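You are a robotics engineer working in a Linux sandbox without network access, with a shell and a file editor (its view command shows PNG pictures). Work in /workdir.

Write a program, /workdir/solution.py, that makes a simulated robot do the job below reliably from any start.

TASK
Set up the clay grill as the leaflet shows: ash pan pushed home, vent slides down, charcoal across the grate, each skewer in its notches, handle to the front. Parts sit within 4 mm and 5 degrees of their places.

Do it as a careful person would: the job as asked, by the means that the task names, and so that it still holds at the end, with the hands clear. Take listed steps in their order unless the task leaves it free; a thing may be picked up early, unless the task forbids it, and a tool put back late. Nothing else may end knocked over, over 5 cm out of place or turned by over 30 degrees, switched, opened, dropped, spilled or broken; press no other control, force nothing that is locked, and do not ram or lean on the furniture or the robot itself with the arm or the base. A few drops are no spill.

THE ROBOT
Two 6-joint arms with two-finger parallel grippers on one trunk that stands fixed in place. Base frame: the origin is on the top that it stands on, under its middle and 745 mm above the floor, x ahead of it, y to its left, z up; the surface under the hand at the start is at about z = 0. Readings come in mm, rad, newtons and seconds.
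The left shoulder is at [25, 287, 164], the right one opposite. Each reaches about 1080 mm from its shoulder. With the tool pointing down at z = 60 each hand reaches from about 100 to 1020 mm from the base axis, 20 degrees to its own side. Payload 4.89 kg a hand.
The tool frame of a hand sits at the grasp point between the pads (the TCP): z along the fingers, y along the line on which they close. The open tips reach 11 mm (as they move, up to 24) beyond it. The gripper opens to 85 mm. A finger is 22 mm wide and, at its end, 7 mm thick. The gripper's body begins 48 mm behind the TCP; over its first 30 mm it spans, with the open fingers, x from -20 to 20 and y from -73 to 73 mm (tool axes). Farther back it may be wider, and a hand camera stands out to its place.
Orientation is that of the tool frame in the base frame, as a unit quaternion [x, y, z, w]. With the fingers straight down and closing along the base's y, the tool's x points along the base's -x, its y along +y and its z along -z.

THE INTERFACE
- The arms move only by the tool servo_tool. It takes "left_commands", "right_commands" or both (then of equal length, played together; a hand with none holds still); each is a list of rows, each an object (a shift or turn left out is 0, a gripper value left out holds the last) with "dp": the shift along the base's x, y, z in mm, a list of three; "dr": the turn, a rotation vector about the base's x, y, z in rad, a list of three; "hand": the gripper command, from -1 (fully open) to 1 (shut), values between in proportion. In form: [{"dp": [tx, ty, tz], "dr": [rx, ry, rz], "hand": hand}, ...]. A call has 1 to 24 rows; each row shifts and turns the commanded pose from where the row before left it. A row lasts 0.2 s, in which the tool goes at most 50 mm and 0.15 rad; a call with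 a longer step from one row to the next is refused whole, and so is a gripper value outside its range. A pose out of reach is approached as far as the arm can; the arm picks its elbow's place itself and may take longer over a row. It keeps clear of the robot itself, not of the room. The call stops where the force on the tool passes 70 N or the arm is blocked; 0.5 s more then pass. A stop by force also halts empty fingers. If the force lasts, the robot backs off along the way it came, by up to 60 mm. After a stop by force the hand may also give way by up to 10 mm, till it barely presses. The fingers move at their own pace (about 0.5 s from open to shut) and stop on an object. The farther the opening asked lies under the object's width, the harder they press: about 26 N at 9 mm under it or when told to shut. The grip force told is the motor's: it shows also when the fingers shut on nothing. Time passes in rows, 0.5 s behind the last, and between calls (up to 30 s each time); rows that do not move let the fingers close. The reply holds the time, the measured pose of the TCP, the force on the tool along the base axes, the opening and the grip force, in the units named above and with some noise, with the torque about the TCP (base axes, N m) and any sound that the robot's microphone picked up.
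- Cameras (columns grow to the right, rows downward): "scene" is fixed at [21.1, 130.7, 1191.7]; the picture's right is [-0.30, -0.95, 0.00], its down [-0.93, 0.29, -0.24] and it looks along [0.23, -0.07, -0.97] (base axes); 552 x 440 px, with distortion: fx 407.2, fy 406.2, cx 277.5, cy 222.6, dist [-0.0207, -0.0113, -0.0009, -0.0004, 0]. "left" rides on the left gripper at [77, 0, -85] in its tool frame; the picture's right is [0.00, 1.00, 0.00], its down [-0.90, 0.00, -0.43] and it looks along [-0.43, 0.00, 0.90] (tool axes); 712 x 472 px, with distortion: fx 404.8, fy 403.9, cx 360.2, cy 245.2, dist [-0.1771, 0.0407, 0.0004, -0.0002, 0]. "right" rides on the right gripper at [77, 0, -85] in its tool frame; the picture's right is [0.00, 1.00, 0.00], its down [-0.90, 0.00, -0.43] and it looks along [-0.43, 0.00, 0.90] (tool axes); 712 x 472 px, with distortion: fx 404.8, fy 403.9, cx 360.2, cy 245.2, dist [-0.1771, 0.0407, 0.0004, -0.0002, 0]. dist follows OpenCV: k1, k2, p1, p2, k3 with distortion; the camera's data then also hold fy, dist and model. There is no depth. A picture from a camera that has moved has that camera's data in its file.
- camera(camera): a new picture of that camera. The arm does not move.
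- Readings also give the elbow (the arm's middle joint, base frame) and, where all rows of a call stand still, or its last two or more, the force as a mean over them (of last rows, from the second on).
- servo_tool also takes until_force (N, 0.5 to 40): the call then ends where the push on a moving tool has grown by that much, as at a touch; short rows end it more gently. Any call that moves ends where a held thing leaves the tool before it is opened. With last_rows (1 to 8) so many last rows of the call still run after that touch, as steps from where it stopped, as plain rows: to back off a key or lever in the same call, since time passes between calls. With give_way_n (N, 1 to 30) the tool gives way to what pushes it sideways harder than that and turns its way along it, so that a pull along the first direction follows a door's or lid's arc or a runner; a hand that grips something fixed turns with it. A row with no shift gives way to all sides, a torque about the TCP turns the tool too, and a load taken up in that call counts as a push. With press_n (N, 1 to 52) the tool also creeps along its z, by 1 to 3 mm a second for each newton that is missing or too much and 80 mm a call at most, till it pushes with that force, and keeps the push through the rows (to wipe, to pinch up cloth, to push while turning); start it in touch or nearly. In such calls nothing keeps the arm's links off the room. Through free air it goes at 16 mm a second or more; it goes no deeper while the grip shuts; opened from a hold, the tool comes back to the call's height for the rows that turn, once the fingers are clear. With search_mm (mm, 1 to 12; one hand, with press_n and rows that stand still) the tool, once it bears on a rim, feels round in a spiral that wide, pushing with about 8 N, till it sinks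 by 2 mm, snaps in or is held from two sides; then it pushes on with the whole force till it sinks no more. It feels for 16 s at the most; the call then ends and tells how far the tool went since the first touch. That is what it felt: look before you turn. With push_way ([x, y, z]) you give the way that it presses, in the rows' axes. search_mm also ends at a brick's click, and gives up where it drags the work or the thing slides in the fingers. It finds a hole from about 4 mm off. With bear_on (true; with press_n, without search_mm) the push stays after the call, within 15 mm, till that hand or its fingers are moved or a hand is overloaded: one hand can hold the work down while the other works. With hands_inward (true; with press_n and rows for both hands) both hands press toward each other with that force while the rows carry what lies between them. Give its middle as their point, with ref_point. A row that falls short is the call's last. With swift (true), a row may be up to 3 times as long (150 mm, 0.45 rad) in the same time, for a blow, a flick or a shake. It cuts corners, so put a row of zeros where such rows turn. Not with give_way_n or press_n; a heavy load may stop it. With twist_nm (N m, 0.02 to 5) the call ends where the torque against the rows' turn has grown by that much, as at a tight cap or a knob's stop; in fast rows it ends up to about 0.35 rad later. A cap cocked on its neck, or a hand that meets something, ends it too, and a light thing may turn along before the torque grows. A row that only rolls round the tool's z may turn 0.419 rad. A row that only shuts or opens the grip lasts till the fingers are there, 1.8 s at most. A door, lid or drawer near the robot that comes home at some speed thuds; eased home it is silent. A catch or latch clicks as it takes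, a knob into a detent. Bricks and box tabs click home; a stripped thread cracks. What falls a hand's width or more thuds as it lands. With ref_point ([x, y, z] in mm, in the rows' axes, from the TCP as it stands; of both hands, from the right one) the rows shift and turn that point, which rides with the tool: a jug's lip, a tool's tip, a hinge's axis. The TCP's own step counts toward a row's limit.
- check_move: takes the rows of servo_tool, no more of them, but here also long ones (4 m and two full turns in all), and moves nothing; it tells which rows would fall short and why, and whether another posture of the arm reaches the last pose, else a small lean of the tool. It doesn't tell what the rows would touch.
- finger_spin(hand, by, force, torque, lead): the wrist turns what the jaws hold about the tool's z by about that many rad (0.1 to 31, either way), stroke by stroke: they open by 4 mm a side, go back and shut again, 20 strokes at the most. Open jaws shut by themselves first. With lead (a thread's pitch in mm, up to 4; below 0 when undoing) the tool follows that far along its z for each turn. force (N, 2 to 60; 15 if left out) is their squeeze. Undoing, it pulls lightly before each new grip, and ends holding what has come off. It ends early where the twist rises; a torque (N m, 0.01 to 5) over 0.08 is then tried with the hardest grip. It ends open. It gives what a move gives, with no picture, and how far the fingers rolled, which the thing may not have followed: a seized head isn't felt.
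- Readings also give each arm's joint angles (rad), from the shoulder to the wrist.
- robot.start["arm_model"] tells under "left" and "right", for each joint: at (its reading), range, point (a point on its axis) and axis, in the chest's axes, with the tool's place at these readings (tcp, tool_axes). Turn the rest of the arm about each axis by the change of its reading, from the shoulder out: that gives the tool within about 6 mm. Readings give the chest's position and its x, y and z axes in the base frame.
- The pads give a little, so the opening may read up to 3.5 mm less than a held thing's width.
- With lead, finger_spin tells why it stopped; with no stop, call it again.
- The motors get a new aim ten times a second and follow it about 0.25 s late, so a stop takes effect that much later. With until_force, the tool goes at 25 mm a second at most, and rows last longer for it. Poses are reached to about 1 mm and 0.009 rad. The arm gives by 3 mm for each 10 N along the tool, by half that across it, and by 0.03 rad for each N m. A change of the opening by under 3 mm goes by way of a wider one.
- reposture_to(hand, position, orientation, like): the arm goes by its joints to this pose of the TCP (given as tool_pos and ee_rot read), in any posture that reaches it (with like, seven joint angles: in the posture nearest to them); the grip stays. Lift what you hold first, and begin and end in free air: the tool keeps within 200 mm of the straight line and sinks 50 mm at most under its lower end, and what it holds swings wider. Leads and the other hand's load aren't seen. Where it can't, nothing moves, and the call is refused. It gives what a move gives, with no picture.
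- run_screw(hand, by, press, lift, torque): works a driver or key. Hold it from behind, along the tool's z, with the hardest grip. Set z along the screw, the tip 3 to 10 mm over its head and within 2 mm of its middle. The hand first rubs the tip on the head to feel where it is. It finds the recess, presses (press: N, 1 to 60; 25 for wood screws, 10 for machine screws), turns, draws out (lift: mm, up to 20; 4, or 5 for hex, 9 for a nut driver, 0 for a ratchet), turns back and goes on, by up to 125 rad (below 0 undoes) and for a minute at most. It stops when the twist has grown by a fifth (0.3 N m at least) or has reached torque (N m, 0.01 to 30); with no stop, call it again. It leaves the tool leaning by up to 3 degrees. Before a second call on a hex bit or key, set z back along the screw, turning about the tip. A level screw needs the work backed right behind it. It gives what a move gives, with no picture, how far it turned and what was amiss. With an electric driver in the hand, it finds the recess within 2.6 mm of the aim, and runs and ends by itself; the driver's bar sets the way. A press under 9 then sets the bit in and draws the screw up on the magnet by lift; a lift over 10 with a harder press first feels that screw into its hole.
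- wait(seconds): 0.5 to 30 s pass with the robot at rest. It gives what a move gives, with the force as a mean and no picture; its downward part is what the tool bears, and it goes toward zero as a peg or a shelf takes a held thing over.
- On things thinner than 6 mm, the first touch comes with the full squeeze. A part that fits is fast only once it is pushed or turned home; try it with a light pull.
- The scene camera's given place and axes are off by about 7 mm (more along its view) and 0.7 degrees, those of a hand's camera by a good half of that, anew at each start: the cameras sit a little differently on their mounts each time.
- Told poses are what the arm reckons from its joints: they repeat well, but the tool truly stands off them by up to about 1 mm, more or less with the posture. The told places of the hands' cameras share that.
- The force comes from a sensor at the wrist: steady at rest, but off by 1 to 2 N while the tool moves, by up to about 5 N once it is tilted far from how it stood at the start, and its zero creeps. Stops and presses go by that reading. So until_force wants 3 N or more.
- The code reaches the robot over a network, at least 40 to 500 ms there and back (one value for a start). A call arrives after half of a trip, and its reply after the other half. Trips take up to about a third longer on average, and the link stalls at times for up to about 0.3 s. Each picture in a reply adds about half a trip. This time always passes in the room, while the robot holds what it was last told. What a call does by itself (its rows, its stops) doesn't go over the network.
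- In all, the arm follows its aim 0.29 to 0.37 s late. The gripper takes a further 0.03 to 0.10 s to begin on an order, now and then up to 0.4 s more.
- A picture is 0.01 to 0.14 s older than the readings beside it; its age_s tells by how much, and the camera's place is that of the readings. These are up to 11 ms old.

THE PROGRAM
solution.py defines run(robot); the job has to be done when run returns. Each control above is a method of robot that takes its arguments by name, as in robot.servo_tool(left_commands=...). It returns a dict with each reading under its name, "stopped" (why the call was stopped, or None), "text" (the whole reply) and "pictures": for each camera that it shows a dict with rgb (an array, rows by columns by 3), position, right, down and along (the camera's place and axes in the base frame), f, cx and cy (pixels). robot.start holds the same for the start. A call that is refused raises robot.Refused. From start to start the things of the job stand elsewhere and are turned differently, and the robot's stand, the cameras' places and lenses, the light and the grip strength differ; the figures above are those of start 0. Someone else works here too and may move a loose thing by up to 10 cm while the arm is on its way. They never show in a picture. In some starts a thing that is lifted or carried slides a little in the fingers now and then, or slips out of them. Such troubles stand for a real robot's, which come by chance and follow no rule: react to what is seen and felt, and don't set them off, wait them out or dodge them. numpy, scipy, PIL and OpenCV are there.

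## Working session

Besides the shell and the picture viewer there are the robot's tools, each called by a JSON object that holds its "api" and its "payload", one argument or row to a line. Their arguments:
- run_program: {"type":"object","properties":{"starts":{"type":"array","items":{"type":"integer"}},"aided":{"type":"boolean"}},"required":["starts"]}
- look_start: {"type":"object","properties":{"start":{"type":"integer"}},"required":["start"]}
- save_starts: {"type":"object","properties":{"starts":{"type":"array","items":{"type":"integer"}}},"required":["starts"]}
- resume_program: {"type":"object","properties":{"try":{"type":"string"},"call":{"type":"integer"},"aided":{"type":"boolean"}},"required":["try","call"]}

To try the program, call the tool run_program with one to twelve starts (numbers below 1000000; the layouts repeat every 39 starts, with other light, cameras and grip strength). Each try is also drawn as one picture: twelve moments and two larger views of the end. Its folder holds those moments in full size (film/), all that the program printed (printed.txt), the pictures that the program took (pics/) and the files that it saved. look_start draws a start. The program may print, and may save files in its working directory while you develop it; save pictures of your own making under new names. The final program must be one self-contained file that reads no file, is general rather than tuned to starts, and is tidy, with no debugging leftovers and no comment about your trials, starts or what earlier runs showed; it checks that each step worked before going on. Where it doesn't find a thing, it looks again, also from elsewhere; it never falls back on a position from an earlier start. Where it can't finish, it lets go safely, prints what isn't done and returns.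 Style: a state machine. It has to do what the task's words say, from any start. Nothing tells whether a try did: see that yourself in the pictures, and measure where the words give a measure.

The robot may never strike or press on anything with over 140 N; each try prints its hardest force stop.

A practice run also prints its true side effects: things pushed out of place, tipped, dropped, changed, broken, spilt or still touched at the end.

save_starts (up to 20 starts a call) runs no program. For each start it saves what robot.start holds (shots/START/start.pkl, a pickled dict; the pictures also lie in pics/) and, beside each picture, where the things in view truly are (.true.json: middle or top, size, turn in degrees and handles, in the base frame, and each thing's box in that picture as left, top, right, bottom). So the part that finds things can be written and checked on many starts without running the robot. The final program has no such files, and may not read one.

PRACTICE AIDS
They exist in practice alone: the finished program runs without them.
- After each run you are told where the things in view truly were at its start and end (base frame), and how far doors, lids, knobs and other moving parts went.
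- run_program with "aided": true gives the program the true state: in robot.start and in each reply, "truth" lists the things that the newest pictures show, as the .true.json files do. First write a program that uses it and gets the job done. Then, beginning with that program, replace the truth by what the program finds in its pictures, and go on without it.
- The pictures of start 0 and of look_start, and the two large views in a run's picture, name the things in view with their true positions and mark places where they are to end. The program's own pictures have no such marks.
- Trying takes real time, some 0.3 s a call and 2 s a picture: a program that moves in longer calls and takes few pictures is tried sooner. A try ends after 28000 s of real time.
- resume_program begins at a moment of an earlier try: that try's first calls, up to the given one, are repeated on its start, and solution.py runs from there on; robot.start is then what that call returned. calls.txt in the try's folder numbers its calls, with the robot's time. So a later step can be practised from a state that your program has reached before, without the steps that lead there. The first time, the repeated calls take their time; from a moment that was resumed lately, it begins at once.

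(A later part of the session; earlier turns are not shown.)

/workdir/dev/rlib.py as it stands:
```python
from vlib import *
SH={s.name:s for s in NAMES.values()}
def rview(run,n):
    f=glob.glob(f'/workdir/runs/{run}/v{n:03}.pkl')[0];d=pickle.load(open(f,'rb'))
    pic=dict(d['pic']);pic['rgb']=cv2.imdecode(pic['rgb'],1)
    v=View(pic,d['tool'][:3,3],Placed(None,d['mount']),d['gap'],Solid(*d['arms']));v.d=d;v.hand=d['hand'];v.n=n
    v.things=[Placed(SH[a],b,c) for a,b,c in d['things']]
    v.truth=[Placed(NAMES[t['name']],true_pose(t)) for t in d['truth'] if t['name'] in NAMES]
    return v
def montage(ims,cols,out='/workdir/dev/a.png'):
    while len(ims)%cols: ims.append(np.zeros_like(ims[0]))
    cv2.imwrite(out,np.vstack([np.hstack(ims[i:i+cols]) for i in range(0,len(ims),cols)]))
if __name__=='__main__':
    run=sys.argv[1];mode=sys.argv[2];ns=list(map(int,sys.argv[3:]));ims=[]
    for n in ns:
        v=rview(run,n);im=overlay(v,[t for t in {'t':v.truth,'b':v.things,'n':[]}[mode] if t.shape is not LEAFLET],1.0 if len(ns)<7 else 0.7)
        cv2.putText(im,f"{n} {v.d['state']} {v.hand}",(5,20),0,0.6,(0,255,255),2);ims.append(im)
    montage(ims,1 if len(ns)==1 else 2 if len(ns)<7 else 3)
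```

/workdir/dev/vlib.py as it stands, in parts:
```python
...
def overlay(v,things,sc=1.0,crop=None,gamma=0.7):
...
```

```bash
cd /workdir; cat dev/src/60_workshop.py dev/src/62_plan.py
```

```text
# ------------------------------------------------------------------------------- the workshop

TABLE, MAST = box(1500, 1500, (-60, -3)), box(46, 46, (0, 175)) + box(18, 18, (0, 1200))
WHOLE_TABLE = (0, 820), (-880, 680)
PARKS = [np.array([swing, -0.4, 1.6, 1.2, math.pi / 2, 0]) for swing in (-0.6, -1.1, -0.1, 0.3)]


class Workshop:
    """The table with what is known to stand on it, and the two hands, of which one works at a time."""

    def __init__(self, robot):
        self.robot = robot
        self.hands = [Hand(robot, name) for name in ("left", "right")]
        self.things, self.seated = [], {}
        self.grill, self.extent = None, None
        self.unknown = box((330, 1500), 1500, (0, 280)) + box((200, 330), 1500, (0, 100))

    def other(self, hand):
        return self.hands[hand is self.hands[0]]

    def all(self, *shapes):
        return [thing for thing in self.things if thing.shape in shapes]

    def loose(self, *shapes):
        """The things of some shapes, or of all, that are neither the grill nor seated in it."""
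        return [thing for thing in (self.all(*shapes) if shapes else self.things)
                if thing is not self.grill and thing not in self.seated.values()]

    def solid(self, *without):
        """The things that stand in the room, as far as they can hide others."""
        return union(thing.solid() for thing in self.things if thing.shape is not DISH and thing not in without)

    def room(self, *without):
        """All that a hand must not meet."""
        return TABLE + MAST + self.unknown + self.solid(*without) + union(t.solid() for t in self.all(DISH))

    def base(self, goal):
        """The frame in which a goal is given: the table's, the grill's, or that of the part which bears it."""
        if not goal.name:
            return np.eye(4)
        pose, yaw = self.seated.get(goal.on, self.grill).pose, yaw_of(self.grill.pose)
        return standing(*pose[:2, 3], yaw + wrapped(2 * (yaw_of(pose) - yaw)) / 2)

    def follow_grill(self, views, spread, cover=Solid()):
        """Fits the grill anew by its rim or the frame on it, and with it all that is seated in it."""
        crown = self.seated.get("rim frame", self.grill)
        copy = Placed(crown.shape, crown.pose)
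        if locate(views, copy, self.solid(crown) + cover, spread_of(spread, spread / 2)).share > 0.7:
            change = copy.pose @ inverse(crown.pose)
            for thing in (self.grill, *self.seated.values()):
                thing.pose = change @ thing.pose

    def ground(self, pose):
        """The height of what lies under a place: the dish's floor or the table."""
        point = np.array([[*pose[:2, 3], 2.0]])
        return 5.0 * any(dish.solid().distance(point)[0] < 0 for dish in self.all(DISH))

    def space(self, hand, other_joints=None):
        other = self.other(hand)
        other_balls = other.balls(other.joints if other_joints is None else other_joints)
        load = hand.load.balls() if hand.load else None
        return Space(hand.arm, self.room(), other_balls, [min(hand.gap, FULL_GAP)], load)

    def travel(self, hand, pose):
        """Takes a hand to a pose past the other arm as it stands. Returns whether there was a way."""
        legs = self.space(hand).route(hand.aim, pose)
        for leg in legs or ():
            hand.move(leg)
        return legs is not None

    def parks(self, hand, poses=()):
        """The joint angles at which a hand can wait while the other is at some poses, the present ones first."""
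        for joints in sorted(PARKS, key=lambda joints: np.abs(joints - hand.joints).max() > 0.1):
            if Space(self.other(hand).arm, Solid(), hand.balls(joints), [FULL_GAP]).least(poses, 2) >= 2:
                yield joints

    def park(self, hand, joints):
        return np.abs(joints - hand.joints).max() < 0.1 or self.travel(hand, hand.arm.tool(joints))

    def reach(self, hand, pose, then=()):
        """Takes a hand to a pose, with the other arm clear of it and of the poses to follow.

        Returns whether there was a way.
        """
        other = self.other(hand)
        for joints in self.parks(other, [pose, *then]):
            space = self.space(hand, joints)
            legs = space.clearance(pose) >= 1 and space.route(hand.aim, pose)
            if legs and self.park(other, joints):
                for leg in legs:
                    hand.move(leg)
                return True
        return False

    def look(self, hand):
        picture = self.robot.camera(camera=hand.name)["pictures"][hand.name]
        arms = union(each.arm.solid(each.joints) for each in self.hands) + MAST
        return View(picture, hand.pose[:3, 3], hand.mount, hand.gap, arms)

    def look_from(self, hand, poses):
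        """A view from the first of some tool poses that a hand can reach, as a list of one or none."""
        for pose in poses:
            if self.space(hand, PARKS[1]).clearance(pose) > 18 and self.reach(hand, pose):
                return [self.look(hand)]
        return []

    def look_down(self, hand, x, y, height):
        """A view of the table from above a spot or, near the arm's column, from a little farther out."""
        spot = np.array([x, y, 0.0])
        out = unit(spot - hand.arm.base * (1, 1, 0))
        return self.look_from(hand, [station(spot + height * Z + far * out, spot, heading)
                                     for heading in (0, 0.8, -0.8) for far in (0, 50, 100, 150)])

    def look_at(self, hand, target, offset):
        """A view of a target from an offset, with the hand turned as little as may be."""
        now = hand.aim[:3, 0] * -1
        headings = sorted(np.arange(8) * math.pi / 4,
                          key=lambda way: abs(wrapped(way - math.atan2(now[1], now[0]))))
        return self.look_from(hand, [station(target + scale * np.asarray(offset), target, heading)
                                     for scale in (1, 1.3) for heading in headings])

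    def look_near(self, target, offset):
        """Such a view by whichever hand can take it, the one that is out first."""
        for hand in sorted(self.hands, key=lambda hand: math.dist(hand.pose[:3, 3], target)):
            views = self.look_at(hand, np.array(target), offset)
            if views:
                return views
        return []

    def survey(self, spots, height=480.0):
        """Views of the table from above, from a list of spots for each hand."""
        return [view for hand, own in zip(self.hands, spots) for spot in own
                for view in self.look_down(hand, *spot, height)]

    def find(self, views, shape, area, count):
        """Adds up to so many things of a shape from an area to what is known, and returns them."""
        found = search(views, shape, area, self.solid(), count, self.ground)
        self.things += found
        return found

    def fence(self):
        """Marks the table to the left and right of the known things as not to be entered."""
        points = np.vstack([thing.balls() for thing in self.things])
        self.extent = (200, points[:, 0].max() - 60), (points[:, 1].min(), points[:, 1].max())
        low, high = points[:, 1].min() - 130, points[:, 1].max() + 100
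        self.unknown = (box((330, 1500), (high, 1500), (0, 280)) + box((200, 330), (high, 1500), (0, 100))
                        + box((200, 1500), (-1500, low), (0, 100)))


# ------------------------------------------------------------------------------ grips and goals

Grip = namedtuple("Grip", "tool width opening cost")
Goal = namedtuple("Goal", "name shape place entries seen_from push short on", defaults=(None, 5.0, 3.5, None))
Plan = namedtuple("Plan", "cost thing hand grip goal poses")
STANDOFF, LIFT = 70.0, 22.0


def grips_at(shape, tip, yaw, pitches, width, best=0, cost=0.0, roll=0, spare=(22, 10)):
    """Grips whose lowest finger corner is at a point; the pitch turns them about the closing line.

    With yaw 0 they close along y, the camera on the side of -x, and a pitch above 0 leans the
    hand toward +x. A grip costs more the less the camera sees of the part in it.
    """
    grips = []
    for pitch, extra in itertools.product(pitches, spare):
        lean, opening = pitch * DEG, min(width + extra, FULL_GAP)
        corner = 4 + 7 * (math.cos(lean) + abs(math.sin(lean)))
        tool = (shift(*tip) @ turn(Z, yaw * DEG) @ turn(X, roll * DEG) @ shift(z=corner) @ turn(Y, lean)
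                @ DOWN @ shift(z=11 - tip_reach(width)))
        if shape.solid.gap(moved_balls(tool, hand_balls(opening))) > 1.5:
            price = cost + abs(pitch - best) / 10 + 2 * (extra != spare[0])
            grips += [Grip(spin @ tool, width, opening, price) for spin in shape.turns]
    return grips


def slide_grips():
    """Grips on the tab, by which the slide can go in, and on the plate, by which it can be set elsewhere."""
    grips = []
    for z, cost in ((8, 0), (19, 2)):
        grips += grips_at(SLIDE, (7, 0, z), 0, (-15, -8, 0, 10, 20, 25, 30, 35), 10, 25, cost, spare=(18, 10))
        grips += grips_at(SLIDE, (7, 0, z), 180, (-30, -20, -10, 0, 8, 15), 10, -15, cost + 3, spare=(18, 10))
    for y, yaw in itertools.product((-18, 18), (-90, 90)):
        grips += grips_at(SLIDE, (-13.5, y, 22), yaw, (-20, 0, 20), 3, cost=6, spare=(14,))
    return grips


def skewer_grips(shape):
    """Grips on the stick alone, for the food is soft: best deep on the handle, else where it is free."""
    grips = []
    for (y, far), (z, shallow) in itertools.product(((-80, 0), (-93, 2), (-56, 3), (57, 4)), ((-8, 0), (-4.5, 4))):
        yaw, cost = math.copysign(90, y), far + shallow
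        grips += grips_at(shape, (0, y, z), yaw, (0, 10, 20, 30), 4, best=20, cost=cost, spare=(18, 11))
        grips += grips_at(shape, (0, y, z), yaw, (-30, -15), 4, cost=cost + 3, spare=(14,))
        grips += grips_at(shape, (0, y, z), -yaw, (-15, 0, 15), 4, cost=cost + 4, spare=(14,))
    return grips


GRIPS = {
    PAN: grips_at(PAN, (0, -62, 3), -90, (-10, 0, 10, 18, 22, 26, 30, 35, 40), 7.6, best=30)
    + grips_at(PAN, (0, -62, 3), 90, (-30, -22, -15, -8, 0, 10), 7.6, best=-20, cost=3),
    SLIDE: slide_grips(),
    GRATE: grips_at(GRATE, (0, 0, 8), 90, (-50, -40, -30, -20, -10, 0, 10, 20, 30, 40, 50), 70, spare=(15,)),
    LOG: grips_at(LOG, (0, 0, -5.5), 90, (-20, -10, 0, 10, 20, 30), 41)
    + grips_at(LOG, (0, 0, -13), 90, (-45, -30, -15, 0, 15, 30, 45), 41)
    + [grip for roll in (-30, 30)
       for grip in grips_at(LOG, (0, 0, -1), 90, (-20, 0, 20), 35.6, cost=3, roll=roll, spare=(10,))],
    FRAME: [grip for side in (-1, 1)
            for grip in grips_at(FRAME, (-24 * side, -60.5, 3.5), 90 - 90 * side, (0,), 22)],
    BAR: [grip for x, cost in ((-22, 0), (22, 1), (-44, 3), (44, 4))
          for grip in grips_at(BAR, (x, 0, 2.5), 0, (-20, 0, 12, 24, 34), 12, 5, cost, spare=(18, 10))],
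    **{shape: skewer_grips(shape) for shape in SKEWERS},
}


def from_above(height):
    return [[shift(z=height), shift()]]


def slide_goal(name, side):
    entries = [[shift(8 * side, 0, 54), shift(z=46), shift()]]
    return Goal(name, SLIDE, standing(140.5 * side, 0, (1 - side) * math.pi / 2, 30), entries, (120 * side, 0, 200))


def pan_entry(side):
    """The slot is hardly wider than the pan: one corner goes in first and rests on its wall, then the other."""
    corner = (72, -8, 5), (72, 7, 5), (77, 7, 5), (77, 8, 0)
    return [*(standing(side * x, depth - 67.5, side * yaw * DEG, 5) @ shift(-75 * side, -47.3)
              for x, depth, yaw in corner), shift(0, -95, 5), shift(0, -25, 2), shift(z=1.5)]


# The leaflet's steps in order. Places are in the grill's frame: x to the right from its front, y back.
GOALS = [
    Goal("ash pan", PAN, shift(0, -24.7, 26), [pan_entry(-1), pan_entry(1)], (0, -120, 200), push=6),
    slide_goal("right vent slide", 1),
    slide_goal("left vent slide", -1),
    Goal("grate", GRATE, shift(z=58), from_above(74), (60, 25, 220)),
    *(Goal(name + " log", LOG, shift(x, 0, 81.8), from_above(70), (-x or 70, 0, 200), short=7)
      for name, x in (("left", -66), ("right", 66), ("middle", 0))),
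    Goal("rim frame", FRAME, shift(z=103), from_above(30), (70, 90, 220), short=10.3),
    *(Goal(name + " bar", BAR, shift(0, y, 119), from_above(28), (0, -2 * y, 200), short=5.5, on="rim frame")
      for name, y in (("back", 55), ("front", -55))),
    *(Goal(shape.name, shape, shift(x, 0, 130), from_above(30), (-1.6 * x or 100, 0, 190), push=3.5, short=5)
      for shape, x in zip(SKEWERS, (-66, 0, 66))),
]

# Where nothing loose may stand while a part goes in, in the grill's frame.
LANES = {PAN: box(92, (-250, -68), (22, 130)), SLIDE: doubled(box((125, 178), 40, (24, 130)))}


def entry_poses(goal, base):
    """The part's poses from the first point of its entry to its place."""
    return [base @ step @ goal.place for step in goal.entries[0]]


def holds(gap, grip):
    """Whether the fingers' gap is that of a grip on its thing."""
    return max(grip.width - 4.5, 1) < gap < grip.width + 2


def release_gap(grip):
    return min(grip.width + 5, FULL_GAP)


def backed(tool, distance=STANDOFF):
    return tool @ shift(z=-distance)


def lifted(tool, load, solid):
    """The tool pose straight above another at which its load has come clear of everything."""
    for rise in np.arange(LIFT, 120, 10):
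        pose = shift(z=rise) @ tool
        if solid.gap(moved_balls(pose, load)) > 8:
            return pose
    return shift(z=LIFT) @ tool


def pick_room(arm, solid, thing, grip):
    """The free room of a grip on a thing, and the tool poses that belong to it."""
    tool = thing.pose @ grip.tool
    poses = [tool, backed(tool, 15), backed(tool, 40), shift(z=LIFT) @ tool, backed(tool)]
    room = Space(arm, solid, None, (grip.width, grip.opening)).least(poses[:4])
    if room > 0:
        room = min(room, Space(arm, solid + thing.solid(), None, (FULL_GAP,)).clearance(poses[4]))
    return room, poses


def place_room(arm, solid, loose, grip, goal, base):
    """The free room for a grip on the way into a goal; the part itself only minds loose things."""
    parts = entry_poses(goal, base)
    parts[-1] = shift(z=goal.short - 1 if goal.name and goal.short > 5 else 0) @ parts[-1]
    way = [pose for pair in zip(parts, parts[1:]) for pose in straight(*pair, 35)][::-1]
    poses = [part @ grip.tool for part in way] + [backed(parts[-1] @ grip.tool)]
    room = Space(arm, solid, None, (grip.width, release_gap(grip))).least(poses, -3.0)
    return min(room, *(loose.gap(moved_balls(part, goal.shape.balls)) for part in way)), poses


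def crowding(room):
    """The cost of having little room."""
    return 12 / (1 + room)


class Planner:
    """Chooses the part, the hand and the grip for a goal, or a move that makes it possible."""

    def __init__(self, shop):
        self.shop = shop
        self.failures = Counter()

    def shun(self, plan):
        """Makes a grip that has failed dearer."""
        self.failures[plan.hand, id(plan.grip)] += 1

    def grips(self, shape):
        """Each hand with each grip on a shape, and what that costs in itself."""
        return [(grip.cost + 3 * self.failures[hand, id(grip)], hand, grip)
                for hand, grip in itertools.product(self.shop.hands, GRIPS[shape])]

    def can_wait(self, hand, poses):
        """Whether the other arm has a place to wait while a hand goes through some poses."""
        return any(True for _ in self.shop.parks(self.shop.other(hand), [poses[0], *poses[-2:]]))

    def takes(self, thing, grips, *without):
        """Those of some grips by which a thing can be taken where it stands, with their poses."""
        solid = self.shop.room(thing, *without)
        for cost, hand, grip in grips:
            room, poses = pick_room(hand.arm, solid, thing, grip)
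            if room > 1.5 and self.can_wait(hand, poses):
                blind = solid.crossed(moved(poses[2], CAMERA_MOUNT[:3, 3]), poses[0][None, :3, 3])[0]
                yield cost + crowding(room) + 3 * blind, hand, grip, poses

    def puts(self, thing, hand, grip, goal, *without):
        """The ways in which a grip can bring a thing to a goal: cost, turned goal and poses."""
        shop = self.shop
        solid, base = shop.room(thing, *without), shop.base(goal)
        leaflets = shop.all(LEAFLET)
        loose = MAST + union(other.solid() for other in shop.loose() if other not in (thing, *without, *leaflets))
        paper = union(leaflet.solid() for leaflet in leaflets)
        for spin, entry in itertools.product(thing.shape.turns, goal.entries):
            turned = goal._replace(place=goal.place @ spin, entries=[entry])
            room, poses = place_room(hand.arm, solid, loose, grip, turned, base)
            if room > 0.5 and self.can_wait(hand, poses):
                beside = paper.gap(moved_balls(entry_poses(turned, base)[0], thing.shape.balls), 15)
                if beside > 0:
                    yield crowding(room) + crowding(beside), turned, poses

    def plans(self, thing, takes, goal):
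        for cost, hand, grip, first in takes:
            for more, turned, second in self.puts(thing, hand, grip, goal):
                swing = np.abs(hand.arm.solve(first[0]) - hand.arm.solve(second[0])).max()
                yield Plan(cost + more + swing / 4, thing, hand, grip, turned, first)

    def cheapest(self, plans):
        """The cheapest plan for which there is a way to carry the thing."""
        for plan in sorted(plans, key=lambda plan: plan.cost)[:12]:
            tool, solid = plan.thing.pose @ plan.grip.tool, self.shop.room(plan.thing)
            load = moved_balls(inverse(plan.grip.tool), plan.thing.shape.balls)
            hover = entry_poses(plan.goal, self.shop.base(plan.goal))[0] @ plan.grip.tool
            space = Space(plan.hand.arm, solid, None, [plan.grip.width], load)
            if space.route(lifted(tool, load, solid), hover):
                return plan
        return None

    def direct(self, things, goal):
        return self.cheapest(plan for thing in things
                             for plan in self.plans(thing, self.takes(thing, self.grips(thing.shape)), goal))

    def spots(self, thing, near):
        """Goals on free places of the table, the nearest first."""
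        shop, shape = self.shop, thing.shape
        lanes = union(lane for part, lane in LANES.items() if part is not shape and shop.loose(part))
        taken = (shop.solid(thing) + union(dish.solid() for dish in shop.all(DISH)) + MAST + shop.unknown
                 + lanes.at(shop.grill.pose))
        (x0, x1), (y0, y1) = shop.extent
        points = itertools.product(np.arange(x0, x1, 40), np.arange(y0, y1, 40))
        for x, y in sorted(points, key=lambda point: math.dist(point, near[:2])):
            for yaw in np.arange(0, 360 // len(shape.turns), 30) * DEG:
                pose = standing(x, y, yaw, shape.height)
                balls = moved_balls(pose, shape.balls)
                inside = ((balls[:, :2] > (x0, y0)) & (balls[:, :2] < (x1, y1))).all()
                if inside and taken.gap(balls) > 20:
                    yield Goal(None, shape, pose, from_above(25), short=10)

    def detour(self, thing, takes, goal=None):
        """A plan that sets a thing down where it is out of the way, or from where it can go to a goal."""
        takes = sorted(takes, key=lambda take: take[0])
        seating = sorted((cost + more, hand.name, id(grip), hand, grip)
                         for cost, hand, grip in (self.grips(thing.shape) if goal else ())
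                         for more, *_ in self.puts(thing, hand, grip, goal))
        seating = [(cost, hand, grip) for cost, _, _, hand, grip in seating]
        if not takes or goal and not seating:
            return None
        found = []
        for spot in self.spots(thing, thing.pose[:3, 3]):
            later = next(self.takes(Placed(thing.shape, spot.place), seating or self.grips(thing.shape), thing), None)
            plan = later and next(self.plans(thing, takes, spot), None)
            if plan:
                found.append(plan._replace(cost=plan.cost + later[0]))
            if len(found) == 25:
                break
        return self.cheapest(found)

    def blockers(self, thing, goal):
        """The loose things without which a thing could be taken and brought to its goal."""
        shop, grips = self.shop, self.grips(thing.shape)
        others = [other for other in shop.loose() if other is not thing and other.shape in GRIPS]
        places = thing.pose[:3, 3], entry_poses(goal, shop.grill.pose)[0][:3, 3]
        others.sort(key=lambda other: min(math.dist(other.pose[:3, 3], place) for place in places))

        def works(without):
            return any(self.takes(thing, grips, *without)) and any(
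                any(self.puts(thing, hand, grip, goal, *without)) for _, hand, grip in grips)

        if not works(others):
            return []
        for other in others[::-1]:
            if works([each for each in others if each is not other]):
                others.remove(other)
        return others

    def next_move(self, goal):
        """The plan that brings a goal nearer: straight in, by way of a new grip, or after clearing the way."""
        things = self.shop.loose(goal.shape)
        places = [(self.shop.grill.pose @ each.place)[:2, 3] for each in GOALS if each.shape is goal.shape]
        things = [thing for thing in things
                  if any(math.dist(thing.pose[:2, 3], place) < 70 for place in places)] or things
        plan = self.direct(things, goal)
        for thing in things:
            plan = plan or self.detour(thing, self.takes(thing, self.grips(thing.shape)), goal)
        for thing in things:
            for other in () if plan else self.blockers(thing, goal):
                plan = plan or self.detour(other, self.takes(other, self.grips(other.shape)))
        return plan

    def set_down(self, plan):
        """A plan that brings the thing in the hand to a free place on the table."""
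        hand, thing = plan.hand, plan.thing
        grip = plan.grip._replace(tool=inverse(hand.load.pose))
        for spot in self.spots(thing, hand.pose[:3, 3]):
            for _, goal, poses in self.puts(thing, hand, grip, spot):
                if self.shop.space(hand, PARKS[1]).route(hand.aim, poses[-2]):
                    return plan._replace(goal=goal)
        return None
```

```bash
cd /workdir; cat dev/src/70_job.py; cat dev/debug.py; cat dev/h1.py; ls dev
```

```text
# -------------------------------------------------------------------------- the state machine

PARTS = Counter([FRAME, PAN, GRATE, LOG, LOG, LOG, BAR, BAR, DISH, *SKEWERS, SLIDE, SLIDE])
SURVEY = [(520, 30), (230, 30), (230, 330), (520, 330)], [(520, -570), (230, -570), (230, -270), (520, -270)]
HELD_FAST = np.array([0.8, 0.5, 0.2, 0.15 * DEG, 0.25 * DEG, 0.4 * DEG])
HELD_SLID = np.array([3.5, 0.8, 3.5, 1.0 * DEG, 4.5 * DEG, 1.0 * DEG])
SLIPS = [turn(Y, tip * DEG) @ shift(z=sink) for tip in (0, -9, 9, -20, 20) for sink in (0, 7)]
JOLTS = [shift(x, y, z) for x, y in ((0, 0), (8, 0), (-8, 0), (0, 8), (0, -8)) for z in (0, 9)]
PROBES = (0, 0), (0, 0), (1.3, 0), (-1.3, 0), (0, 1.3), (0, -1.3)
PATIENCE = 10


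def survey_spots(middle, height):
    """For each hand, the spots from above which a camera at a height sees its side of the grill."""
    rows = np.arange(220, 700, 0.55 * height)
    return [[(x, middle + side * far) for far in np.arange(0.3 * height, 560, 0.6 * height) for x in rows]
            for side in (1, -1)]


class Job:
    """Each state is a method that does one thing, checks it and returns the next state."""

    def __init__(self, robot):
        self.robot = robot
        self.shop = Workshop(robot)
        self.planner = Planner(self.shop)
        self.views, self.leads = [], []
        self.plan, self.tries, self.setbacks = None, 0, 0

    def run(self):
        state = self.survey
        while state:
            try:
                state = state()
            except (Setback, self.robot.Refused) as trouble:
                print("Setback:", trouble)
                self.setbacks += 1
                state = self.recover if self.setbacks < PATIENCE and state != self.finish else (
                    None if state == self.finish else self.finish)
        undone = [goal.name for goal in GOALS if goal.name not in self.shop.seated]
        print("Not done: " + ", ".join(undone) if undone else "The grill is set up.")

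    def survey(self):
        """Pictures the whole table from above."""
        self.views = self.shop.survey(SURVEY)
        return self.find_grill

    def views_of(self, hand):
        return [view for view in self.views if view.mount is hand.mount]

    def find_grill(self):
        """Finds the two tall things, so that the hands can come lower."""
        shop = self.shop
        for hand in shop.hands:
            calibrate_by_pads(self.views_of(hand))
        shop.things = []
        area = WHOLE_TABLE
        for shape in (GRILL, LEAFLET):
            found = likely_places(self.views, shape, area, shop.solid(), 1)
            if not found:
                raise Setback(f"the {shape.name} is not to be seen")
            shop.things.append(Placed(shape, found[0][1]))
            x, y = found[0][1][:2, 3]
            area = (x - 150, x + 450), (y - 550, y + 600)
        shop.fence()
        return self.calibrate

    def calibrate(self):
        """Learns how each camera sits on its hand, from close views of the grill's rim."""
        shop = self.shop
        grill = shop.all(GRILL)[0]
        for hand in shop.hands[::-1]:
            top, close = grill.pose[:3, 3] + 115 * Z, []
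            for heading, height in ((-1.3, 240), (0, 190), (1.3, 240)):
                way = np.array([math.cos(heading), math.sin(heading), 0])
                poses = [station(top - 40 * way + (height + more) * Z, top + 45 * way, heading) for more in (0, 60)]
                close += shop.look_from(hand, poses)
            if calibrate_by_grill(self.views_of(hand) + close, grill) < 0.7:
                raise Setback("the grill is not where it was seen")
        return self.find_front

    def find_front(self):
        """Tells the grill's front from its back by the seal over the slot."""
        shop = self.shop
        grill = shop.all(GRILL)[0]
        if grill.pose[0, 1] < 0:
            grill.pose = grill.pose @ turn(Z, math.pi)
        seal = moved(grill.pose, (41, -67.5, 79))
        front = front_shown(self.views, grill.pose)
        for hand in shop.hands:
            if front is None:
                front = front_shown(shop.look_at(hand, seal, 260 * Z - 130 * grill.pose[:3, 1]), grill.pose)
        if front is None:
            raise Setback("the grill's near side is not to be seen")
        if not front:
            grill.pose = grill.pose @ turn(Z, math.pi)
        shop.grill = grill
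        return self.find_parts

    def missing(self):
        return PARTS - Counter(thing.shape for thing in self.shop.things)

    def searches(self):
        """Ever more views in which to look for parts, each with its area."""
        shop = self.shop
        middle = shop.grill.pose[1, 3]
        table = (0, 820), (middle - 640, middle + 600)
        views, leads, self.views, self.leads = self.views, self.leads, [], []
        for x, y, _ in leads[::-1]:
            for offset in ((0, 0, 380), (110, 0, 300), (-110, 0, 300)):
                yield shop.look_near((x, y, 0), offset), ((x - 220, x + 220), (y - 220, y + 220))
        for height in (480, 400, 330):
            views = views or shop.survey(survey_spots(middle, height), height)
            yield views, table
            for view in views:
                x, y, _ = view.eye()
                yield [view], ((x - 260, x + 260), (max(y - 340, table[1][0]), min(y + 340, table[1][1])))
            views = []

    def find_parts(self):
        """Looks for the parts whose place isn't known, until each is found."""
        searches = self.searches()
        while set(self.missing()) - {DISH}:
            views, area = next(searches, (None, None))
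            if views is None:
                print("Not to be seen: " + ", ".join(shape.name for shape in self.missing()))
                return self.finish
            for shape, count in self.missing().items() if views else ():
                self.shop.find(views, shape, area, count)
        self.shop.fence()
        return self.choose

    def choose(self):
        """Plans the next move toward the leaflet's first open step."""
        goal = next((goal for goal in GOALS if goal.name not in self.shop.seated), None)
        if goal is None:
            return self.finish
        self.plan, self.tries = self.planner.next_move(goal), 0
        if self.plan is None:
            print(f"There is no way to bring the {goal.name} to its place.")
            return self.finish
        return self.approach

    def approach(self):
        """Brings the hand before the thing and measures it anew, from afar and from close by."""
        shop, (_, thing, hand, grip, _, poses) = self.shop, self.plan
        hand.set_gap(FULL_GAP)
        solid, views = shop.solid(thing), []
        spread = spread_of(2.5, 100 / thing.shape.radius + 0.3, 0.3)
        for distance in (STANDOFF + 0.7 * thing.shape.radius, STANDOFF):
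            if not views and shop.reach(hand, backed(thing.pose @ grip.tool, distance), poses):
                views.append(shop.look(hand))
        if not views:
            raise Setback(f"there is no way to the {thing.shape.name}")
        self.measure(views, thing, solid, spread)
        hand.set_gap(grip.opening)
        hand.move([backed(thing.pose @ grip.tool, 34)])
        views.append(shop.look(hand))
        self.measure(views, thing, solid, spread / 2)
        return self.grip

    def measure(self, views, thing, solid, spread):
        locate(views, thing, solid, spread)
        share, seen = support(views[-1:], thing, solid)
        if seen > 20 and share < 0.55:
            self.lose(thing)
            raise Setback(f"the {thing.shape.name} is not where it was seen")

    def lose(self, thing):
        self.leads.append(thing.pose[:3, 3])
        self.shop.things.remove(thing)

    def grip(self):
        """Takes hold of the thing and lifts it clear."""
        shop, (_, thing, hand, grip, *_) = self.shop, self.plan
        tool = thing.pose @ grip.tool
        hand.move([backed(tool, 28), tool], step=5, until_force=7)
        hand.set_gap(0)
        if not holds(hand.gap, grip):
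            self.lose(thing)
            raise Setback(f"the fingers read {hand.gap} mm on the {thing.shape.name}")
        hand.load = Placed(thing.shape, inverse(grip.tool), held=True)
        shop.things.remove(thing)
        if thing.shape is PAN and shop.grill.solid().gap(thing.balls()) < 0:
            self.withdraw()
        else:
            hand.move([lifted(tool, hand.load.balls(), shop.room())], step=10)
        return self.carry

    def entry(self):
        """The tool poses that take the held part along its entry."""
        hand, goal = self.plan.hand, self.plan.goal
        return [pose @ inverse(hand.load.pose) for pose in entry_poses(goal, self.shop.base(goal))]

    def withdraw(self):
        """Takes the held part back along its entry, from where it has got to."""
        hand, entry = self.plan.hand, self.entry()
        way = [pose for pair in zip(entry, entry[1:]) for pose in straight(*pair, 6)[:-1]]
        passed = np.argmin([apart(pose, hand.pose)[0] for pose in way])
        hand.move(way[:max(passed, 1)][::-1], step=12)

    def carry(self):
        if not self.shop.reach(self.plan.hand, self.entry()[0], self.entry()):
            raise Setback(f"there is no way to carry the {self.plan.goal.shape.name}")
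        return self.align

    def align(self):
        """Measures the part in the hand and the grill under it, until the part stands true before its entry."""
        shop, (_, thing, hand, grip, goal, _) = self.shop, self.plan
        for _ in range(3):
            views, believed = [shop.look(hand)], hand.load.pose
            starts = [slip @ believed for slip in SLIPS]
            if refit(views, hand.load, shop.solid(), HELD_FAST, HELD_SLID, starts).share < 0.6:
                hand.load.pose = believed
                if goal.name:
                    raise Setback(f"the {thing.shape.name} is not seen in the hand")
            if not goal.name:
                break
            shop.follow_grill(views, 0.6, hand.load.solid().at(hand.pose))
            held = grip._replace(tool=inverse(hand.load.pose))
            if place_room(hand.arm, shop.room(), MAST, held, goal, shop.base(goal))[0] < -3:
                raise Setback(f"the {thing.shape.name} has slid too far in the fingers")
            distance, angle = apart(hand.aim, self.entry()[0])
            hand.move(self.entry()[:1], step=8, spin=0.05)
            if distance < 2.5 and angle < 2 * DEG:
                break
        return self.seat

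    def seat(self):
        """Moves the part along its entry until it meets something, which should be its place."""
        hand, goal = self.plan.hand, self.plan.goal
        probe = shift(*self.shop.base(goal)[:3, :2] @ PROBES[self.tries])
        *way, home = [probe @ pose for pose in self.entry()]
        inward = unit(home[:3, 3] - way[-1][:3, 3])
        near = shift(*-(goal.short + 6) * inward) @ home
        if not hand.follow([*way, near], step=4, until_force=goal.push):
            hand.follow([shift(*3.5 * inward) @ home], step=1.5, until_force=goal.push)
        if not holds(hand.gap, self.plan.grip):
            raise Setback(f"the {goal.shape.name} has left the fingers")
        short = (home[:3, 3] - hand.pose[:3, 3]) @ inward
        if short < goal.short or not goal.name:
            return self.release
        self.tries += 1
        self.withdraw()
        if self.tries == len(PROBES):
            raise Setback(f"the {goal.shape.name} stays {short:.0f} mm short of its place")
        return self.align

    def release(self):
        """Lets go of the part and draws the hand back."""
        shop, (_, thing, hand, grip, goal, _) = self.shop, self.plan
        thing.pose = shop.base(goal) @ goal.place
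        hand.load = None
        shop.things.append(thing)
        hand.set_gap(release_gap(grip))
        hand.move([backed(hand.aim, 25)], step=8)
        hand.move([backed(hand.aim, STANDOFF - 25)])
        hand.set_gap(FULL_GAP)
        return self.verify if goal.name else self.choose

    def verify(self):
        """Looks from two sides whether the part sits in its place; else it counts as loose again."""
        shop, (_, thing, hand, _, goal, _) = self.shop, self.plan
        views = [shop.look(hand)]
        views += shop.look_at(hand, thing.pose[:3, 3], shop.grill.pose[:3, :3] @ goal.seen_from)
        shop.follow_grill(views, 3)
        self.judge(views, thing, goal)
        shop.seated[goal.name] = thing
        return self.choose

    def judge(self, views, thing, goal):
        """Measures a part that should be at a goal, and raises a setback where it is not."""
        shop = self.shop
        thing.pose = place = shop.base(goal) @ goal.place
        starts = [jolt @ place for jolt in JOLTS]
        near, far = spread_of(1.2, 1, 0.3, 0.2), spread_of(3, 3, 3, 2)
        if refit(views, thing, shop.solid(thing), near, far, starts).share < 0.6:
            self.lose(thing)
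            raise Setback(f"the {goal.name} is not seen in its place")
        step, spin = difference(place, thing.pose)
        if math.hypot(*step[:2]) > 3.2 or abs(step[2]) > 3.5 or np.linalg.norm(spin) > 4 * DEG:
            raise Setback(f"the {goal.name} lies {np.linalg.norm(step):.0f} mm and "
                          f"{np.linalg.norm(spin) / DEG:.0f} degrees off its place")

    def recover(self):
        """After a setback: sets down what a hand still holds, or frees the hand and looks again."""
        shop = self.shop
        reply = self.robot.wait(seconds=0.5)
        for hand in shop.hands:
            hand.read(reply)
            hand.aim = hand.pose
        if not shop.grill:
            return self.survey
        if self.plan:
            self.planner.shun(self.plan)
            hand, grip = self.plan.hand, self.plan.grip
            if hand.load and holds(hand.gap, grip):
                plan, self.tries = self.planner.set_down(self.plan), 0
                self.plan = plan or self.plan
                return self.carry if plan else self.let_go
            if hand.load:
                self.leads.append((hand.pose @ hand.load.pose)[:3, 3])
                hand.load = None
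            if hand.gap < release_gap(grip):
                hand.set_gap(release_gap(grip))
            if hand.pose[2, 3] < 180:
                hand.follow([backed(hand.aim)], step=15)
            hand.set_gap(FULL_GAP)
        self.plan = None
        return self.find_parts

    def let_go(self):
        """Lowers what a hand holds until it rests on something, and opens the fingers."""
        hand = self.plan.hand
        if hand.load:
            lowest = moved(hand.pose @ hand.load.pose, hand.load.shape.balls[:, :3])[:, 2].min()
            hand.follow([shift(z=-lowest - 3) @ hand.aim], step=4, until_force=4)
            hand.set_gap(release_gap(self.plan.grip))
            self.leads.append((hand.pose @ hand.load.pose)[:3, 3])
            hand.load = None
        return self.recover

    def finish(self):
        """Lets go of what is held and takes both hands out of the way."""
        shop = self.shop
        if any(hand.load for hand in shop.hands):
            self.let_go()
            self.recover()
        for hand in shop.hands:
            any(shop.park(hand, joints) for joints in shop.parks(hand))
        return None


def run(robot):
    Job(robot).run()


# ---- development hooks
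import pickle, time as _time
np.set_printoptions(precision=1, suppress=True, linewidth=170)
import builtins
def print(*a):
    with open('log.txt','a') as f: builtins.print(*a,file=f)
    if str(a[0])[:4] in('Setb','Not ','The ','Ther','call'): builtins.print(*[str(x)[:90] for x in a])
_N={'clay grill':GRILL,'ash pan':PAN,'fire grate':GRATE,'charcoal log':LOG,'rim frame':FRAME,'notched bar':BAR,'vent slide':SLIDE,'dumpling skewer':DUMPLING,'leek skewer':LEEK,'meatball skewer':MEATBALL,'square dish':DISH,'leaflet':LEAFLET}
_D=dict(job=None,state='',n=0,calls=0,t=0.0,truth=[])
def _true(shape,pose):
    c=moved(pose,np.array(shape.solid.edges()).reshape(-1,3));mid=(np.array(shape.solid.edges()).reshape(-1,3));mid=moved(pose,(mid.min(0)+mid.max(0))/2)
    T=[t for t in _D['truth'] if _N.get(t['name']) is shape]
    if not T: return ''
    t=min(T,key=lambda t:np.linalg.norm(mid-t['centre']))
    dy=(yaw_of(pose)/DEG-t['yaw']+180/len(shape.turns))%(360/len(shape.turns))-180/len(shape.turns)
    return f"vs truth {mid-t['centre']} yaw {dy:.1f} tilt {math.degrees(math.acos(min(1,pose[2,2]))):.1f}/{t['tilt']}"
def _where(r,h):
    j=_D['job']
    try:
        T=shift(*r[h+'_tool_pos']);T[:3,:3]=Rotation.from_quat(r[h+'_ee_rot']).as_matrix()
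        d,r2=difference(j.plan.goal.place,inverse(j.shop.base(j.plan.goal))@T@j.plan.hand.load.pose);return f'{d} {r2/DEG}'
    except Exception: return ''
_seen=[]
def _watch():
    j=_D['job'];first=not _seen
    for t in _D['truth']:
        if t['name'] in _N and not any(n==t['name'] and np.linalg.norm(np.subtract(c,t['centre']))<3.5 for n,c in _seen):
            _seen.append((t['name'],t['centre']))
            if sum(n==t['name'] for n,c in _seen)>{'charcoal log':3,'vent slide':2,'notched bar':2}.get(t['name'],1) and not(j.plan and j.plan.thing.shape is _N[t['name']] and _D['state'] in('align','verify')):
                print('   MOVED',_D['state'],t['name'],t['centre'],t['yaw'],'tilt',t['tilt'])
class _Robot:
    def __init__(s,r): s.r=r;s.start=r.start;s.Refused=r.Refused
    def __getattr__(s,k):
        f=getattr(s.r,k)
        def g(**a):
            r=f(**a);_D['calls']+=1;_D['t']=r.get('time',_D['t'])
            if k=='camera': _D['truth']=r.get('truth') or [];_D['pic']=r['pictures'][a['camera']];_watch()
            elif r.get('stopped') or 'sound' in r['text'].lower():
                h='left' if 'left_commands' in a else 'right'
                print('      stop:',(r.get('stopped') or '').replace('the force on the tool changed by as much as was asked; the commanded pose now lies on the row\'s line, as far along as the tool got','touch'),np.array(r[h+'_wrist_force']),'at',_where(r,h),[l for l in r['text'].split('\n') if 'sound' in l.lower()])
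            return r
        return g
_look=Workshop.look
def _look2(shop,hand):
    v=_look(shop,hand);_D['n']+=1;v.n=_D['n']
    pic=dict(_D['pic']);pic['rgb']=cv2.imencode('.png',pic['rgb'])[1]
    idx=lambda t:(t.shape.name,t.pose.copy(),t.held)
    pickle.dump(dict(pic=pic,hand=hand.name,tool=hand.pose,gap=hand.gap,mount=hand.mount.pose,arms=(v.arms.poses,v.arms.halves),truth=_D['truth'],state=_D['state'],
        things=[idx(t) for t in shop.things+[h.load for h in shop.hands if h.load]]),open(f'v{v.n:03}.pkl','wb'))
    return v
Workshop.look=_look2
_depth=[0]
def _logged(f):
    def g(views,thing,solid,spread,*a):
        before=thing.pose.copy();_depth[0]+=1;s=f(views,thing,solid,spread,*a);_depth[0]-=1
        if not _depth[0] and _D['state'] not in('find_parts','find_lost') and thing.shape is not PADS:
            d,r=difference(before,thing.pose);P=views[-1].tool@thing.pose if thing.held else thing.pose
            print(f"    fit v{[v.n for v in views]} {thing.shape.name}{' held' if thing.held else ''} s={s.share:.2f} last={np.array(support(views[-1:],thing,solid)).round(2).tolist()} d={d} r={r/DEG}",_true(thing.shape,P))
        return s
    return g
locate=_logged(locate);refit=_logged(refit)
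def _wrap(name):
    f=getattr(Job,name)
    def g(job):
        known=[id(t) for t in job.shop.things];_D['state']=name;t0=_time.process_time();r=f(job);p=job.plan
        if name=='choose' and r==job.approach:
            z=p.grip.tool[:3,2];print(f"[{_D['calls']} t={_D['t']:.0f}] PLAN {p.thing.shape.name} at {p.thing.pose[:3,3]} -> {p.goal.name or p.goal.place[:2,3]} {p.hand.name} lean {math.degrees(math.acos(-z[2])):.0f} x {p.grip.tool[:3,0]} open {p.grip.opening} cost {p.cost:.1f} cpu {_time.process_time()-t0:.1f}")
        if name=='grip': print('    gap',p.hand.gap)
        if name=='seat' and r==job.release:
            B=job.shop.base(p.goal);d,r2=difference(p.goal.place,inverse(B)@p.hand.pose@p.hand.load.pose);print('    seated off',d,r2/DEG,'force',p.hand.force,'tries',job.tries)
        if name=='seat' and r!=job.release: print('    not seated, try',job.tries)
        if name=='verify' and p.goal.name:
            d,r2=difference(p.goal.place,inverse(job.shop.grill.pose)@p.thing.pose);print('    VERIFY',p.goal.name,d,r2/DEG)
        if name=='find_parts': print('   found',[(t.shape.name[:6],*t.pose[:2,3].round().astype(int).tolist(),round(yaw_of(t.pose)/DEG)) for t in job.shop.things if id(t) not in known],f'cpu {_time.process_time()-t0:.1f}')
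        return r
    setattr(Job,name,g)
for _n in 'survey find_grill calibrate find_front find_parts find_lost choose approach grip carry align seat release verify recover let_go review finish'.split():
    if hasattr(Job,_n): _wrap(_n)
def run(robot):
    _D['job']=Job(_Robot(robot));_D['job'].run();print('calls',_D['calls'],'pics',_D['n'],'time',_D['t'],'cpu',_time.process_time())
"""replay in-hand fits of runs"""
from rlib import *
import sol,json
def terr(v,shape,pose):
    P=np.array(shape.solid.edges()).reshape(-1,3);mid=moved(pose,(P.min(0)+P.max(0))/2)
    T=[t for t in v.d['truth'] if NAMES.get(t['name']) is shape]
    if not T: return None,None
    t=min(T,key=lambda t:np.linalg.norm(mid-t['centre']));return mid-t['centre'],t
for run in sys.argv[1:]:
    prev=None
    for n in range(1,len(glob.glob(f'/workdir/runs/{run}/v*.pkl'))+1):
        d=pickle.load(open(f'/workdir/runs/{run}/v{n:03}.pkl','rb'));first=d['state']=='align' and prev!='align';prev=d['state']
        if not first: continue
        v=rview(run,n);load=[t for t in v.things if t.held][0];solid=union(t.solid() for t in v.things if not t.held and t.shape is not DISH);b=load.pose
        e0,t=terr(v,load.shape,v.tool@b);s=refit([v],load,solid,HELD_FAST,HELD_SLID,[k@b for k in SLIPS]);e1,t=terr(v,load.shape,v.tool@load.pose)
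        dd,r=difference(b,load.pose)
        if t: print(run[4:],n,load.shape.name[:8].ljust(8),f'{s.share:.2f}',e0.round(1),e1.round(1),(r/DEG).round(1),'tilt',t['tilt'])
a.png
b.png
base.py
build.sh
c1.py
c2.py
c3.py
d1.py
d2.py
d3.py
debug.py
dims.py
e1.py
e2.py
e3.py
e4.py
e5.py
e6.py
e7.py
ed.py
fitlib.py
g1.py
grid.py
h1.py
lay.py
leafs.py
m1.png
mont.py
o1.py
only.py
ortho.py
p1.py
p2.py
p2.txt
p3.py
p4.py
p4a.txt
p4b.txt
par5.pkl
pl.py
r2.py
r3.py
rect.py
rlib.py
s1.py
s2.py
s3.py
s4.py
sim.py
sim0.txt
sim1.txt
sol.py
src
t_self.py
top.py
v1.py
v2.py
v3.py
v4.py
v5.py
v6.py
v7.py
v8.py
v9.py
vlib.py
```

```bash
cd /workdir/dev; cat rlib.py; cat vlib.py; ls ../runs; export OMP_NUM_THREADS=1; python h1.py 017_start8 017_start21 017_start37 017_start35 | grep -E "leek|dump|meat|notch"
```

```text
from vlib import *
SH={s.name:s for s in NAMES.values()}
def rview(run,n):
    f=glob.glob(f'/workdir/runs/{run}/v{n:03}.pkl')[0];d=pickle.load(open(f,'rb'))
    pic=dict(d['pic']);pic['rgb']=cv2.imdecode(pic['rgb'],1)
    v=View(pic,d['tool'][:3,3],Placed(None,d['mount']),d['gap'],Solid(*d['arms']));v.d=d;v.hand=d['hand'];v.n=n
    v.things=[Placed(SH[a],b,c) for a,b,c in d['things']]
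    v.truth=[Placed(NAMES[t['name']],true_pose(t)) for t in d['truth'] if t['name'] in NAMES]
    return v
def montage(ims,cols,out='/workdir/dev/a.png'):
    while len(ims)%cols: ims.append(np.zeros_like(ims[0]))
    cv2.imwrite(out,np.vstack([np.hstack(ims[i:i+cols]) for i in range(0,len(ims),cols)]))
if __name__=='__main__':
    run=sys.argv[1];mode=sys.argv[2];ns=list(map(int,sys.argv[3:]));ims=[]
    for n in ns:
        v=rview(run,n);im=overlay(v,[t for t in {'t':v.truth,'b':v.things,'n':[]}[mode] if t.shape is not LEAFLET],1.0 if len(ns)<7 else 0.7)
        cv2.putText(im,f"{n} {v.d['state']} {v.hand}",(5,20),0,0.6,(0,255,255),2);ims.append(im)
    montage(ims,1 if len(ns)==1 else 2 if len(ns)<7 else 3)
import pickle,glob,time,sys
from sol import *
np.set_printoptions(precision=2,suppress=True,linewidth=170)
NAMES={'clay grill':GRILL,'ash pan':PAN,'fire grate':GRATE,'charcoal log':LOG,'rim frame':FRAME,'notched bar':BAR,'vent slide':SLIDE,'dumpling skewer':DUMPLING,'leek skewer':LEEK,'meatball skewer':MEATBALL,'square dish':DISH,'leaflet':LEAFLET}
def true_pose(t):
    s=NAMES[t['name']];P=standing(*t['centre'][:2],t['yaw']*DEG,t['foot_top_z'][0]+s.height)
    return P@shift(y=16.5) if 'skewer' in t['name'] else P
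def load(f):
    d=pickle.load(open(f,'rb'));K={h:Linkage(d['start'],h) for h in('left','right')}
    M={h:Placed(None,CAMERA_MOUNT) for h in K};V=[]
    for p in d['pics']:
        v=View(p['pic'],p['tool'][:3,3],M[p['hand']],p['gap'],union(K[h].solid(p['joints'][h]) for h in K)+box(45,45,(0,1200)))
        v.tag,v.hand=p['tag'],p['hand'];V.append(v)
    T=[Placed(NAMES[t['name']],true_pose(t)) for t in d['truth'] if t['name'] in NAMES]
    return V,M,T
def overlay(v,things,sc=1.0,crop=None,gamma=0.7):
    im=v.rgb[:,:,::-1];im=(255*(im/np.percentile(im,99.5)).clip(0,1)**gamma).astype(np.uint8);im=cv2.resize(im,None,fx=sc,fy=sc,interpolation=cv2.INTER_CUBIC)
    for t in things:
        for tr in traces([v],t,union(o.solid() for o in things if o is not t and not o.held)):
            m,trust=tr.nearest(np.zeros(len(tr.weights)),1.3)
            for u,k in zip((tr.pixels+0.5)*sc-0.5,trust): cv2.circle(im,(int(round(u[0])),int(round(u[1]))),1 if sc>1.4 else 0,(0,255,0) if k>0.35 else (0,0,255),-1)
    im=im[::-1,::-1]
    if crop: im=im[int(crop[1]*sc):int(crop[3]*sc),int(crop[0]*sc):int(crop[2]*sc)]
    return im.copy()
def err(t,ref):
    best=None
    for S in t.shape.turns:
        d,r=difference(ref.pose,t.pose@S)
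        if best is None or np.linalg.norm(r)<np.linalg.norm(best[1]): best=(d,r)
    return np.r_[best[0],best[1]/DEG]
def calibrate(V,M,g0):
    G={}
    for h in M:
        W=[v for v in V if v.hand==h];pads=Placed(PADS,np.eye(4),True)
        rough_fit(W[:3],pads,Solid(),np.array([2.5,2.5,3,0,0,0]));M[h].correct(np.r_[-pads.pose[:3,3],0,0,0]);pads.pose=np.eye(4)
        g=Placed(GRILL,g0.pose);rough_fit(W,g,Solid(),spread_of(4,2))
        fine_fit([(W,g,Solid()),(W[-1:],pads,Solid())],{g:spread_of(5,2,0.3),M[h]:spread_of(3,.4,3,.4)},(4,2.5,1.6,1,1))
        G[h]=g
    return G
def edge_offsets(items,width=2.0,show=10):
    """items: (views,thing,solid); per straight edge (folded by symmetry) the offset in mm in the thing's frame"""
    acc={}
    for W,t,solid in items:
        for v in W:
            for tr in traces([v],t,solid,1e-9):
                m,k=tr.nearest(np.zeros(len(tr.weights)),width)
                S=tr.slopes[t][:,:3]@t.pose[:3,:3]
                for row,s,mi,ki,w in zip(tr.rows,S,m,k,tr.weights):
                    ax=np.abs(row[3:6]).argmax();p=row[:3].copy();sg=np.where(p<0,-1,1)
                    if row[8]!=0: continue
                    if len(t.shape.turns)==1 and t.shape is not PADS:
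                        sg[{PAN:1,SLIDE:0}.get(t.shape,1)]=1
                    if t.shape is PADS: sg[0]=sg[2]=1
                    p=p*sg;p[ax]=np.nan
                    acc.setdefault(tuple('.' if np.isnan(x) else round(float(x),1) for x in p),[]).append([*(s*sg),mi,ki*w,w])
    for key,A in sorted(acc.items(),key=lambda kv:-len(kv[1]))[:show]:
        A=np.array(A);S=A[:,:3].copy();S[:,key.index('.')]=0;w=A[:,4]
        x=np.zeros(3)
        for _ in range(5):
            ww=w/(1+((A[:,3]-S@x)/0.6)**2);x=np.linalg.solve(S.T@(S*ww[:,None])+np.eye(3)*3,S.T@(ww*A[:,3]))
        print('   ',key,len(A),'trust',round(w.sum()/A[:,5].sum(),2),'offset',x,'res',round(float(np.median(abs(A[:,3]-S@x))),2))
def load_old(files):
    M={h:Placed(None,CAMERA_MOUNT) for h in('left','right')};V=[];T={}
    for f,h in files:
        d=pickle.load(open(f,'rb'));s=d['state']
        v=View(d['pic'],s[h+'_tool_pos'],M[h],s[h+'_finger_gap'],Solid());v.tag=f.split('/')[-1][:-4];v.hand=h;V.append(v)
        for t in d['truth'] or []:
            if t['name'] in NAMES: T[(t['name'],tuple(t['centre']))]=Placed(NAMES[t['name']],true_pose(t))
    return V,M,list(T.values())
002_start1
004_start1
005_start1
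006_start1
007_start1
008_start1
009_start30
010_start34
011_start0
011_start12
011_start19
011_start22
011_start29
011_start34
011_start37
011_start6
012_start1
012_start4
013_start1
013_start15
013_start18
013_start4
014_start1
014_start15
014_start18
015_start0
015_start15
015_start18
015_start5
016_start15
016_start18
016_start5
017_start19
017_start2
017_start21
017_start3
017_start35
017_start37
017_start6
017_start8
start8 57 notched  0.95 [-0.9 -0.7  0.4] [-0.7 -0.5  0.7] [0.1 0.3 0. ] tilt 0
start8 62 notched  0.95 [ 0.7 -0.2  1.5] [ 0.8 -0.6  1.7] [-0.1  0.7  0. ] tilt 1
start8 69 notched  0.91 [-0.5 -4.3  3.9] [-0.1 -3.9  3.7] [ 0.2 -0.6  0.2] tilt 1
start8 77 dumpling 0.93 [-1.2  0.2 -0. ] [-1.   0.2  0.4] [-0.1  0.3  0.1] tilt 0
start8 82 leek ske 0.91 [-0.5  0.1  0. ] [-1.4 -0.1 -6.1] [ 0.6 -1.3  0.1] tilt 0
start8 88 meatball 0.93 [-0.5  0.2  1.4] [-0.1  0.1  0.8] [ 0.  -0.3  0.2] tilt 0
start21 57 notched  0.95 [-0.2 -0.8  0.2] [-0.2 -0.3  0.8] [0.1 0.1 0.1] tilt 0
start21 62 notched  0.97 [ 0.5 -1.1  0.3] [ 0.4 -0.1  0.8] [ 0.3 -0.1 -0. ] tilt 0
start21 67 dumpling 0.95 [-1.2 -0.8  2.7] [-0.4 -0.7  1.7] [-0.1 -0.6  0. ] tilt 2
start21 72 leek ske 0.91 [ 0.3 -1.2  1.1] [-2.6 -0.9 -6. ] [ 0.4 -2.3  0.3] tilt 0
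start21 78 meatball 0.94 [-1.7 -0.4  4.2] [ 0.3 -0.7 -1.5] [-0.6  0.9  0. ] tilt 0
start37 82 notched  0.97 [-0.6 -0.5  2.1] [-0.5  0.7  2.1] [-0.3  0.4  0. ] tilt 1
start37 91 notched  0.91 [-0.2 -0.3  4.1] [-0.8  2.   4.1] [ 2.2  2.1 -0.1] tilt 2
start37 97 notched  0.94 [-0.2  2.7  4.4] [0.  1.7 4.5] [-0.2 -1.   0. ] tilt 1
start37 106 dumpling 0.89 [-0.4 -0.3  3.2] [-0.7  0.   1.9] [ 0.  -0.9  0. ] tilt 17
```

```bash
cd /workdir/dev; export OMP_NUM_THREADS=1; cat > k1.py <<'E'
from rlib import *
ims=[]
for run,n in (('017_start8',82),('017_start21',72),('017_start21',78),('017_start8',77)):
    v=rview(run,n);load=[t for t in v.things if t.held][0]
    im=overlay(v,[load],2.0,crop=(200,60,520,330));ims.append(im)
montage(ims,2)
E
python k1.py
```

```text
(no output)
```

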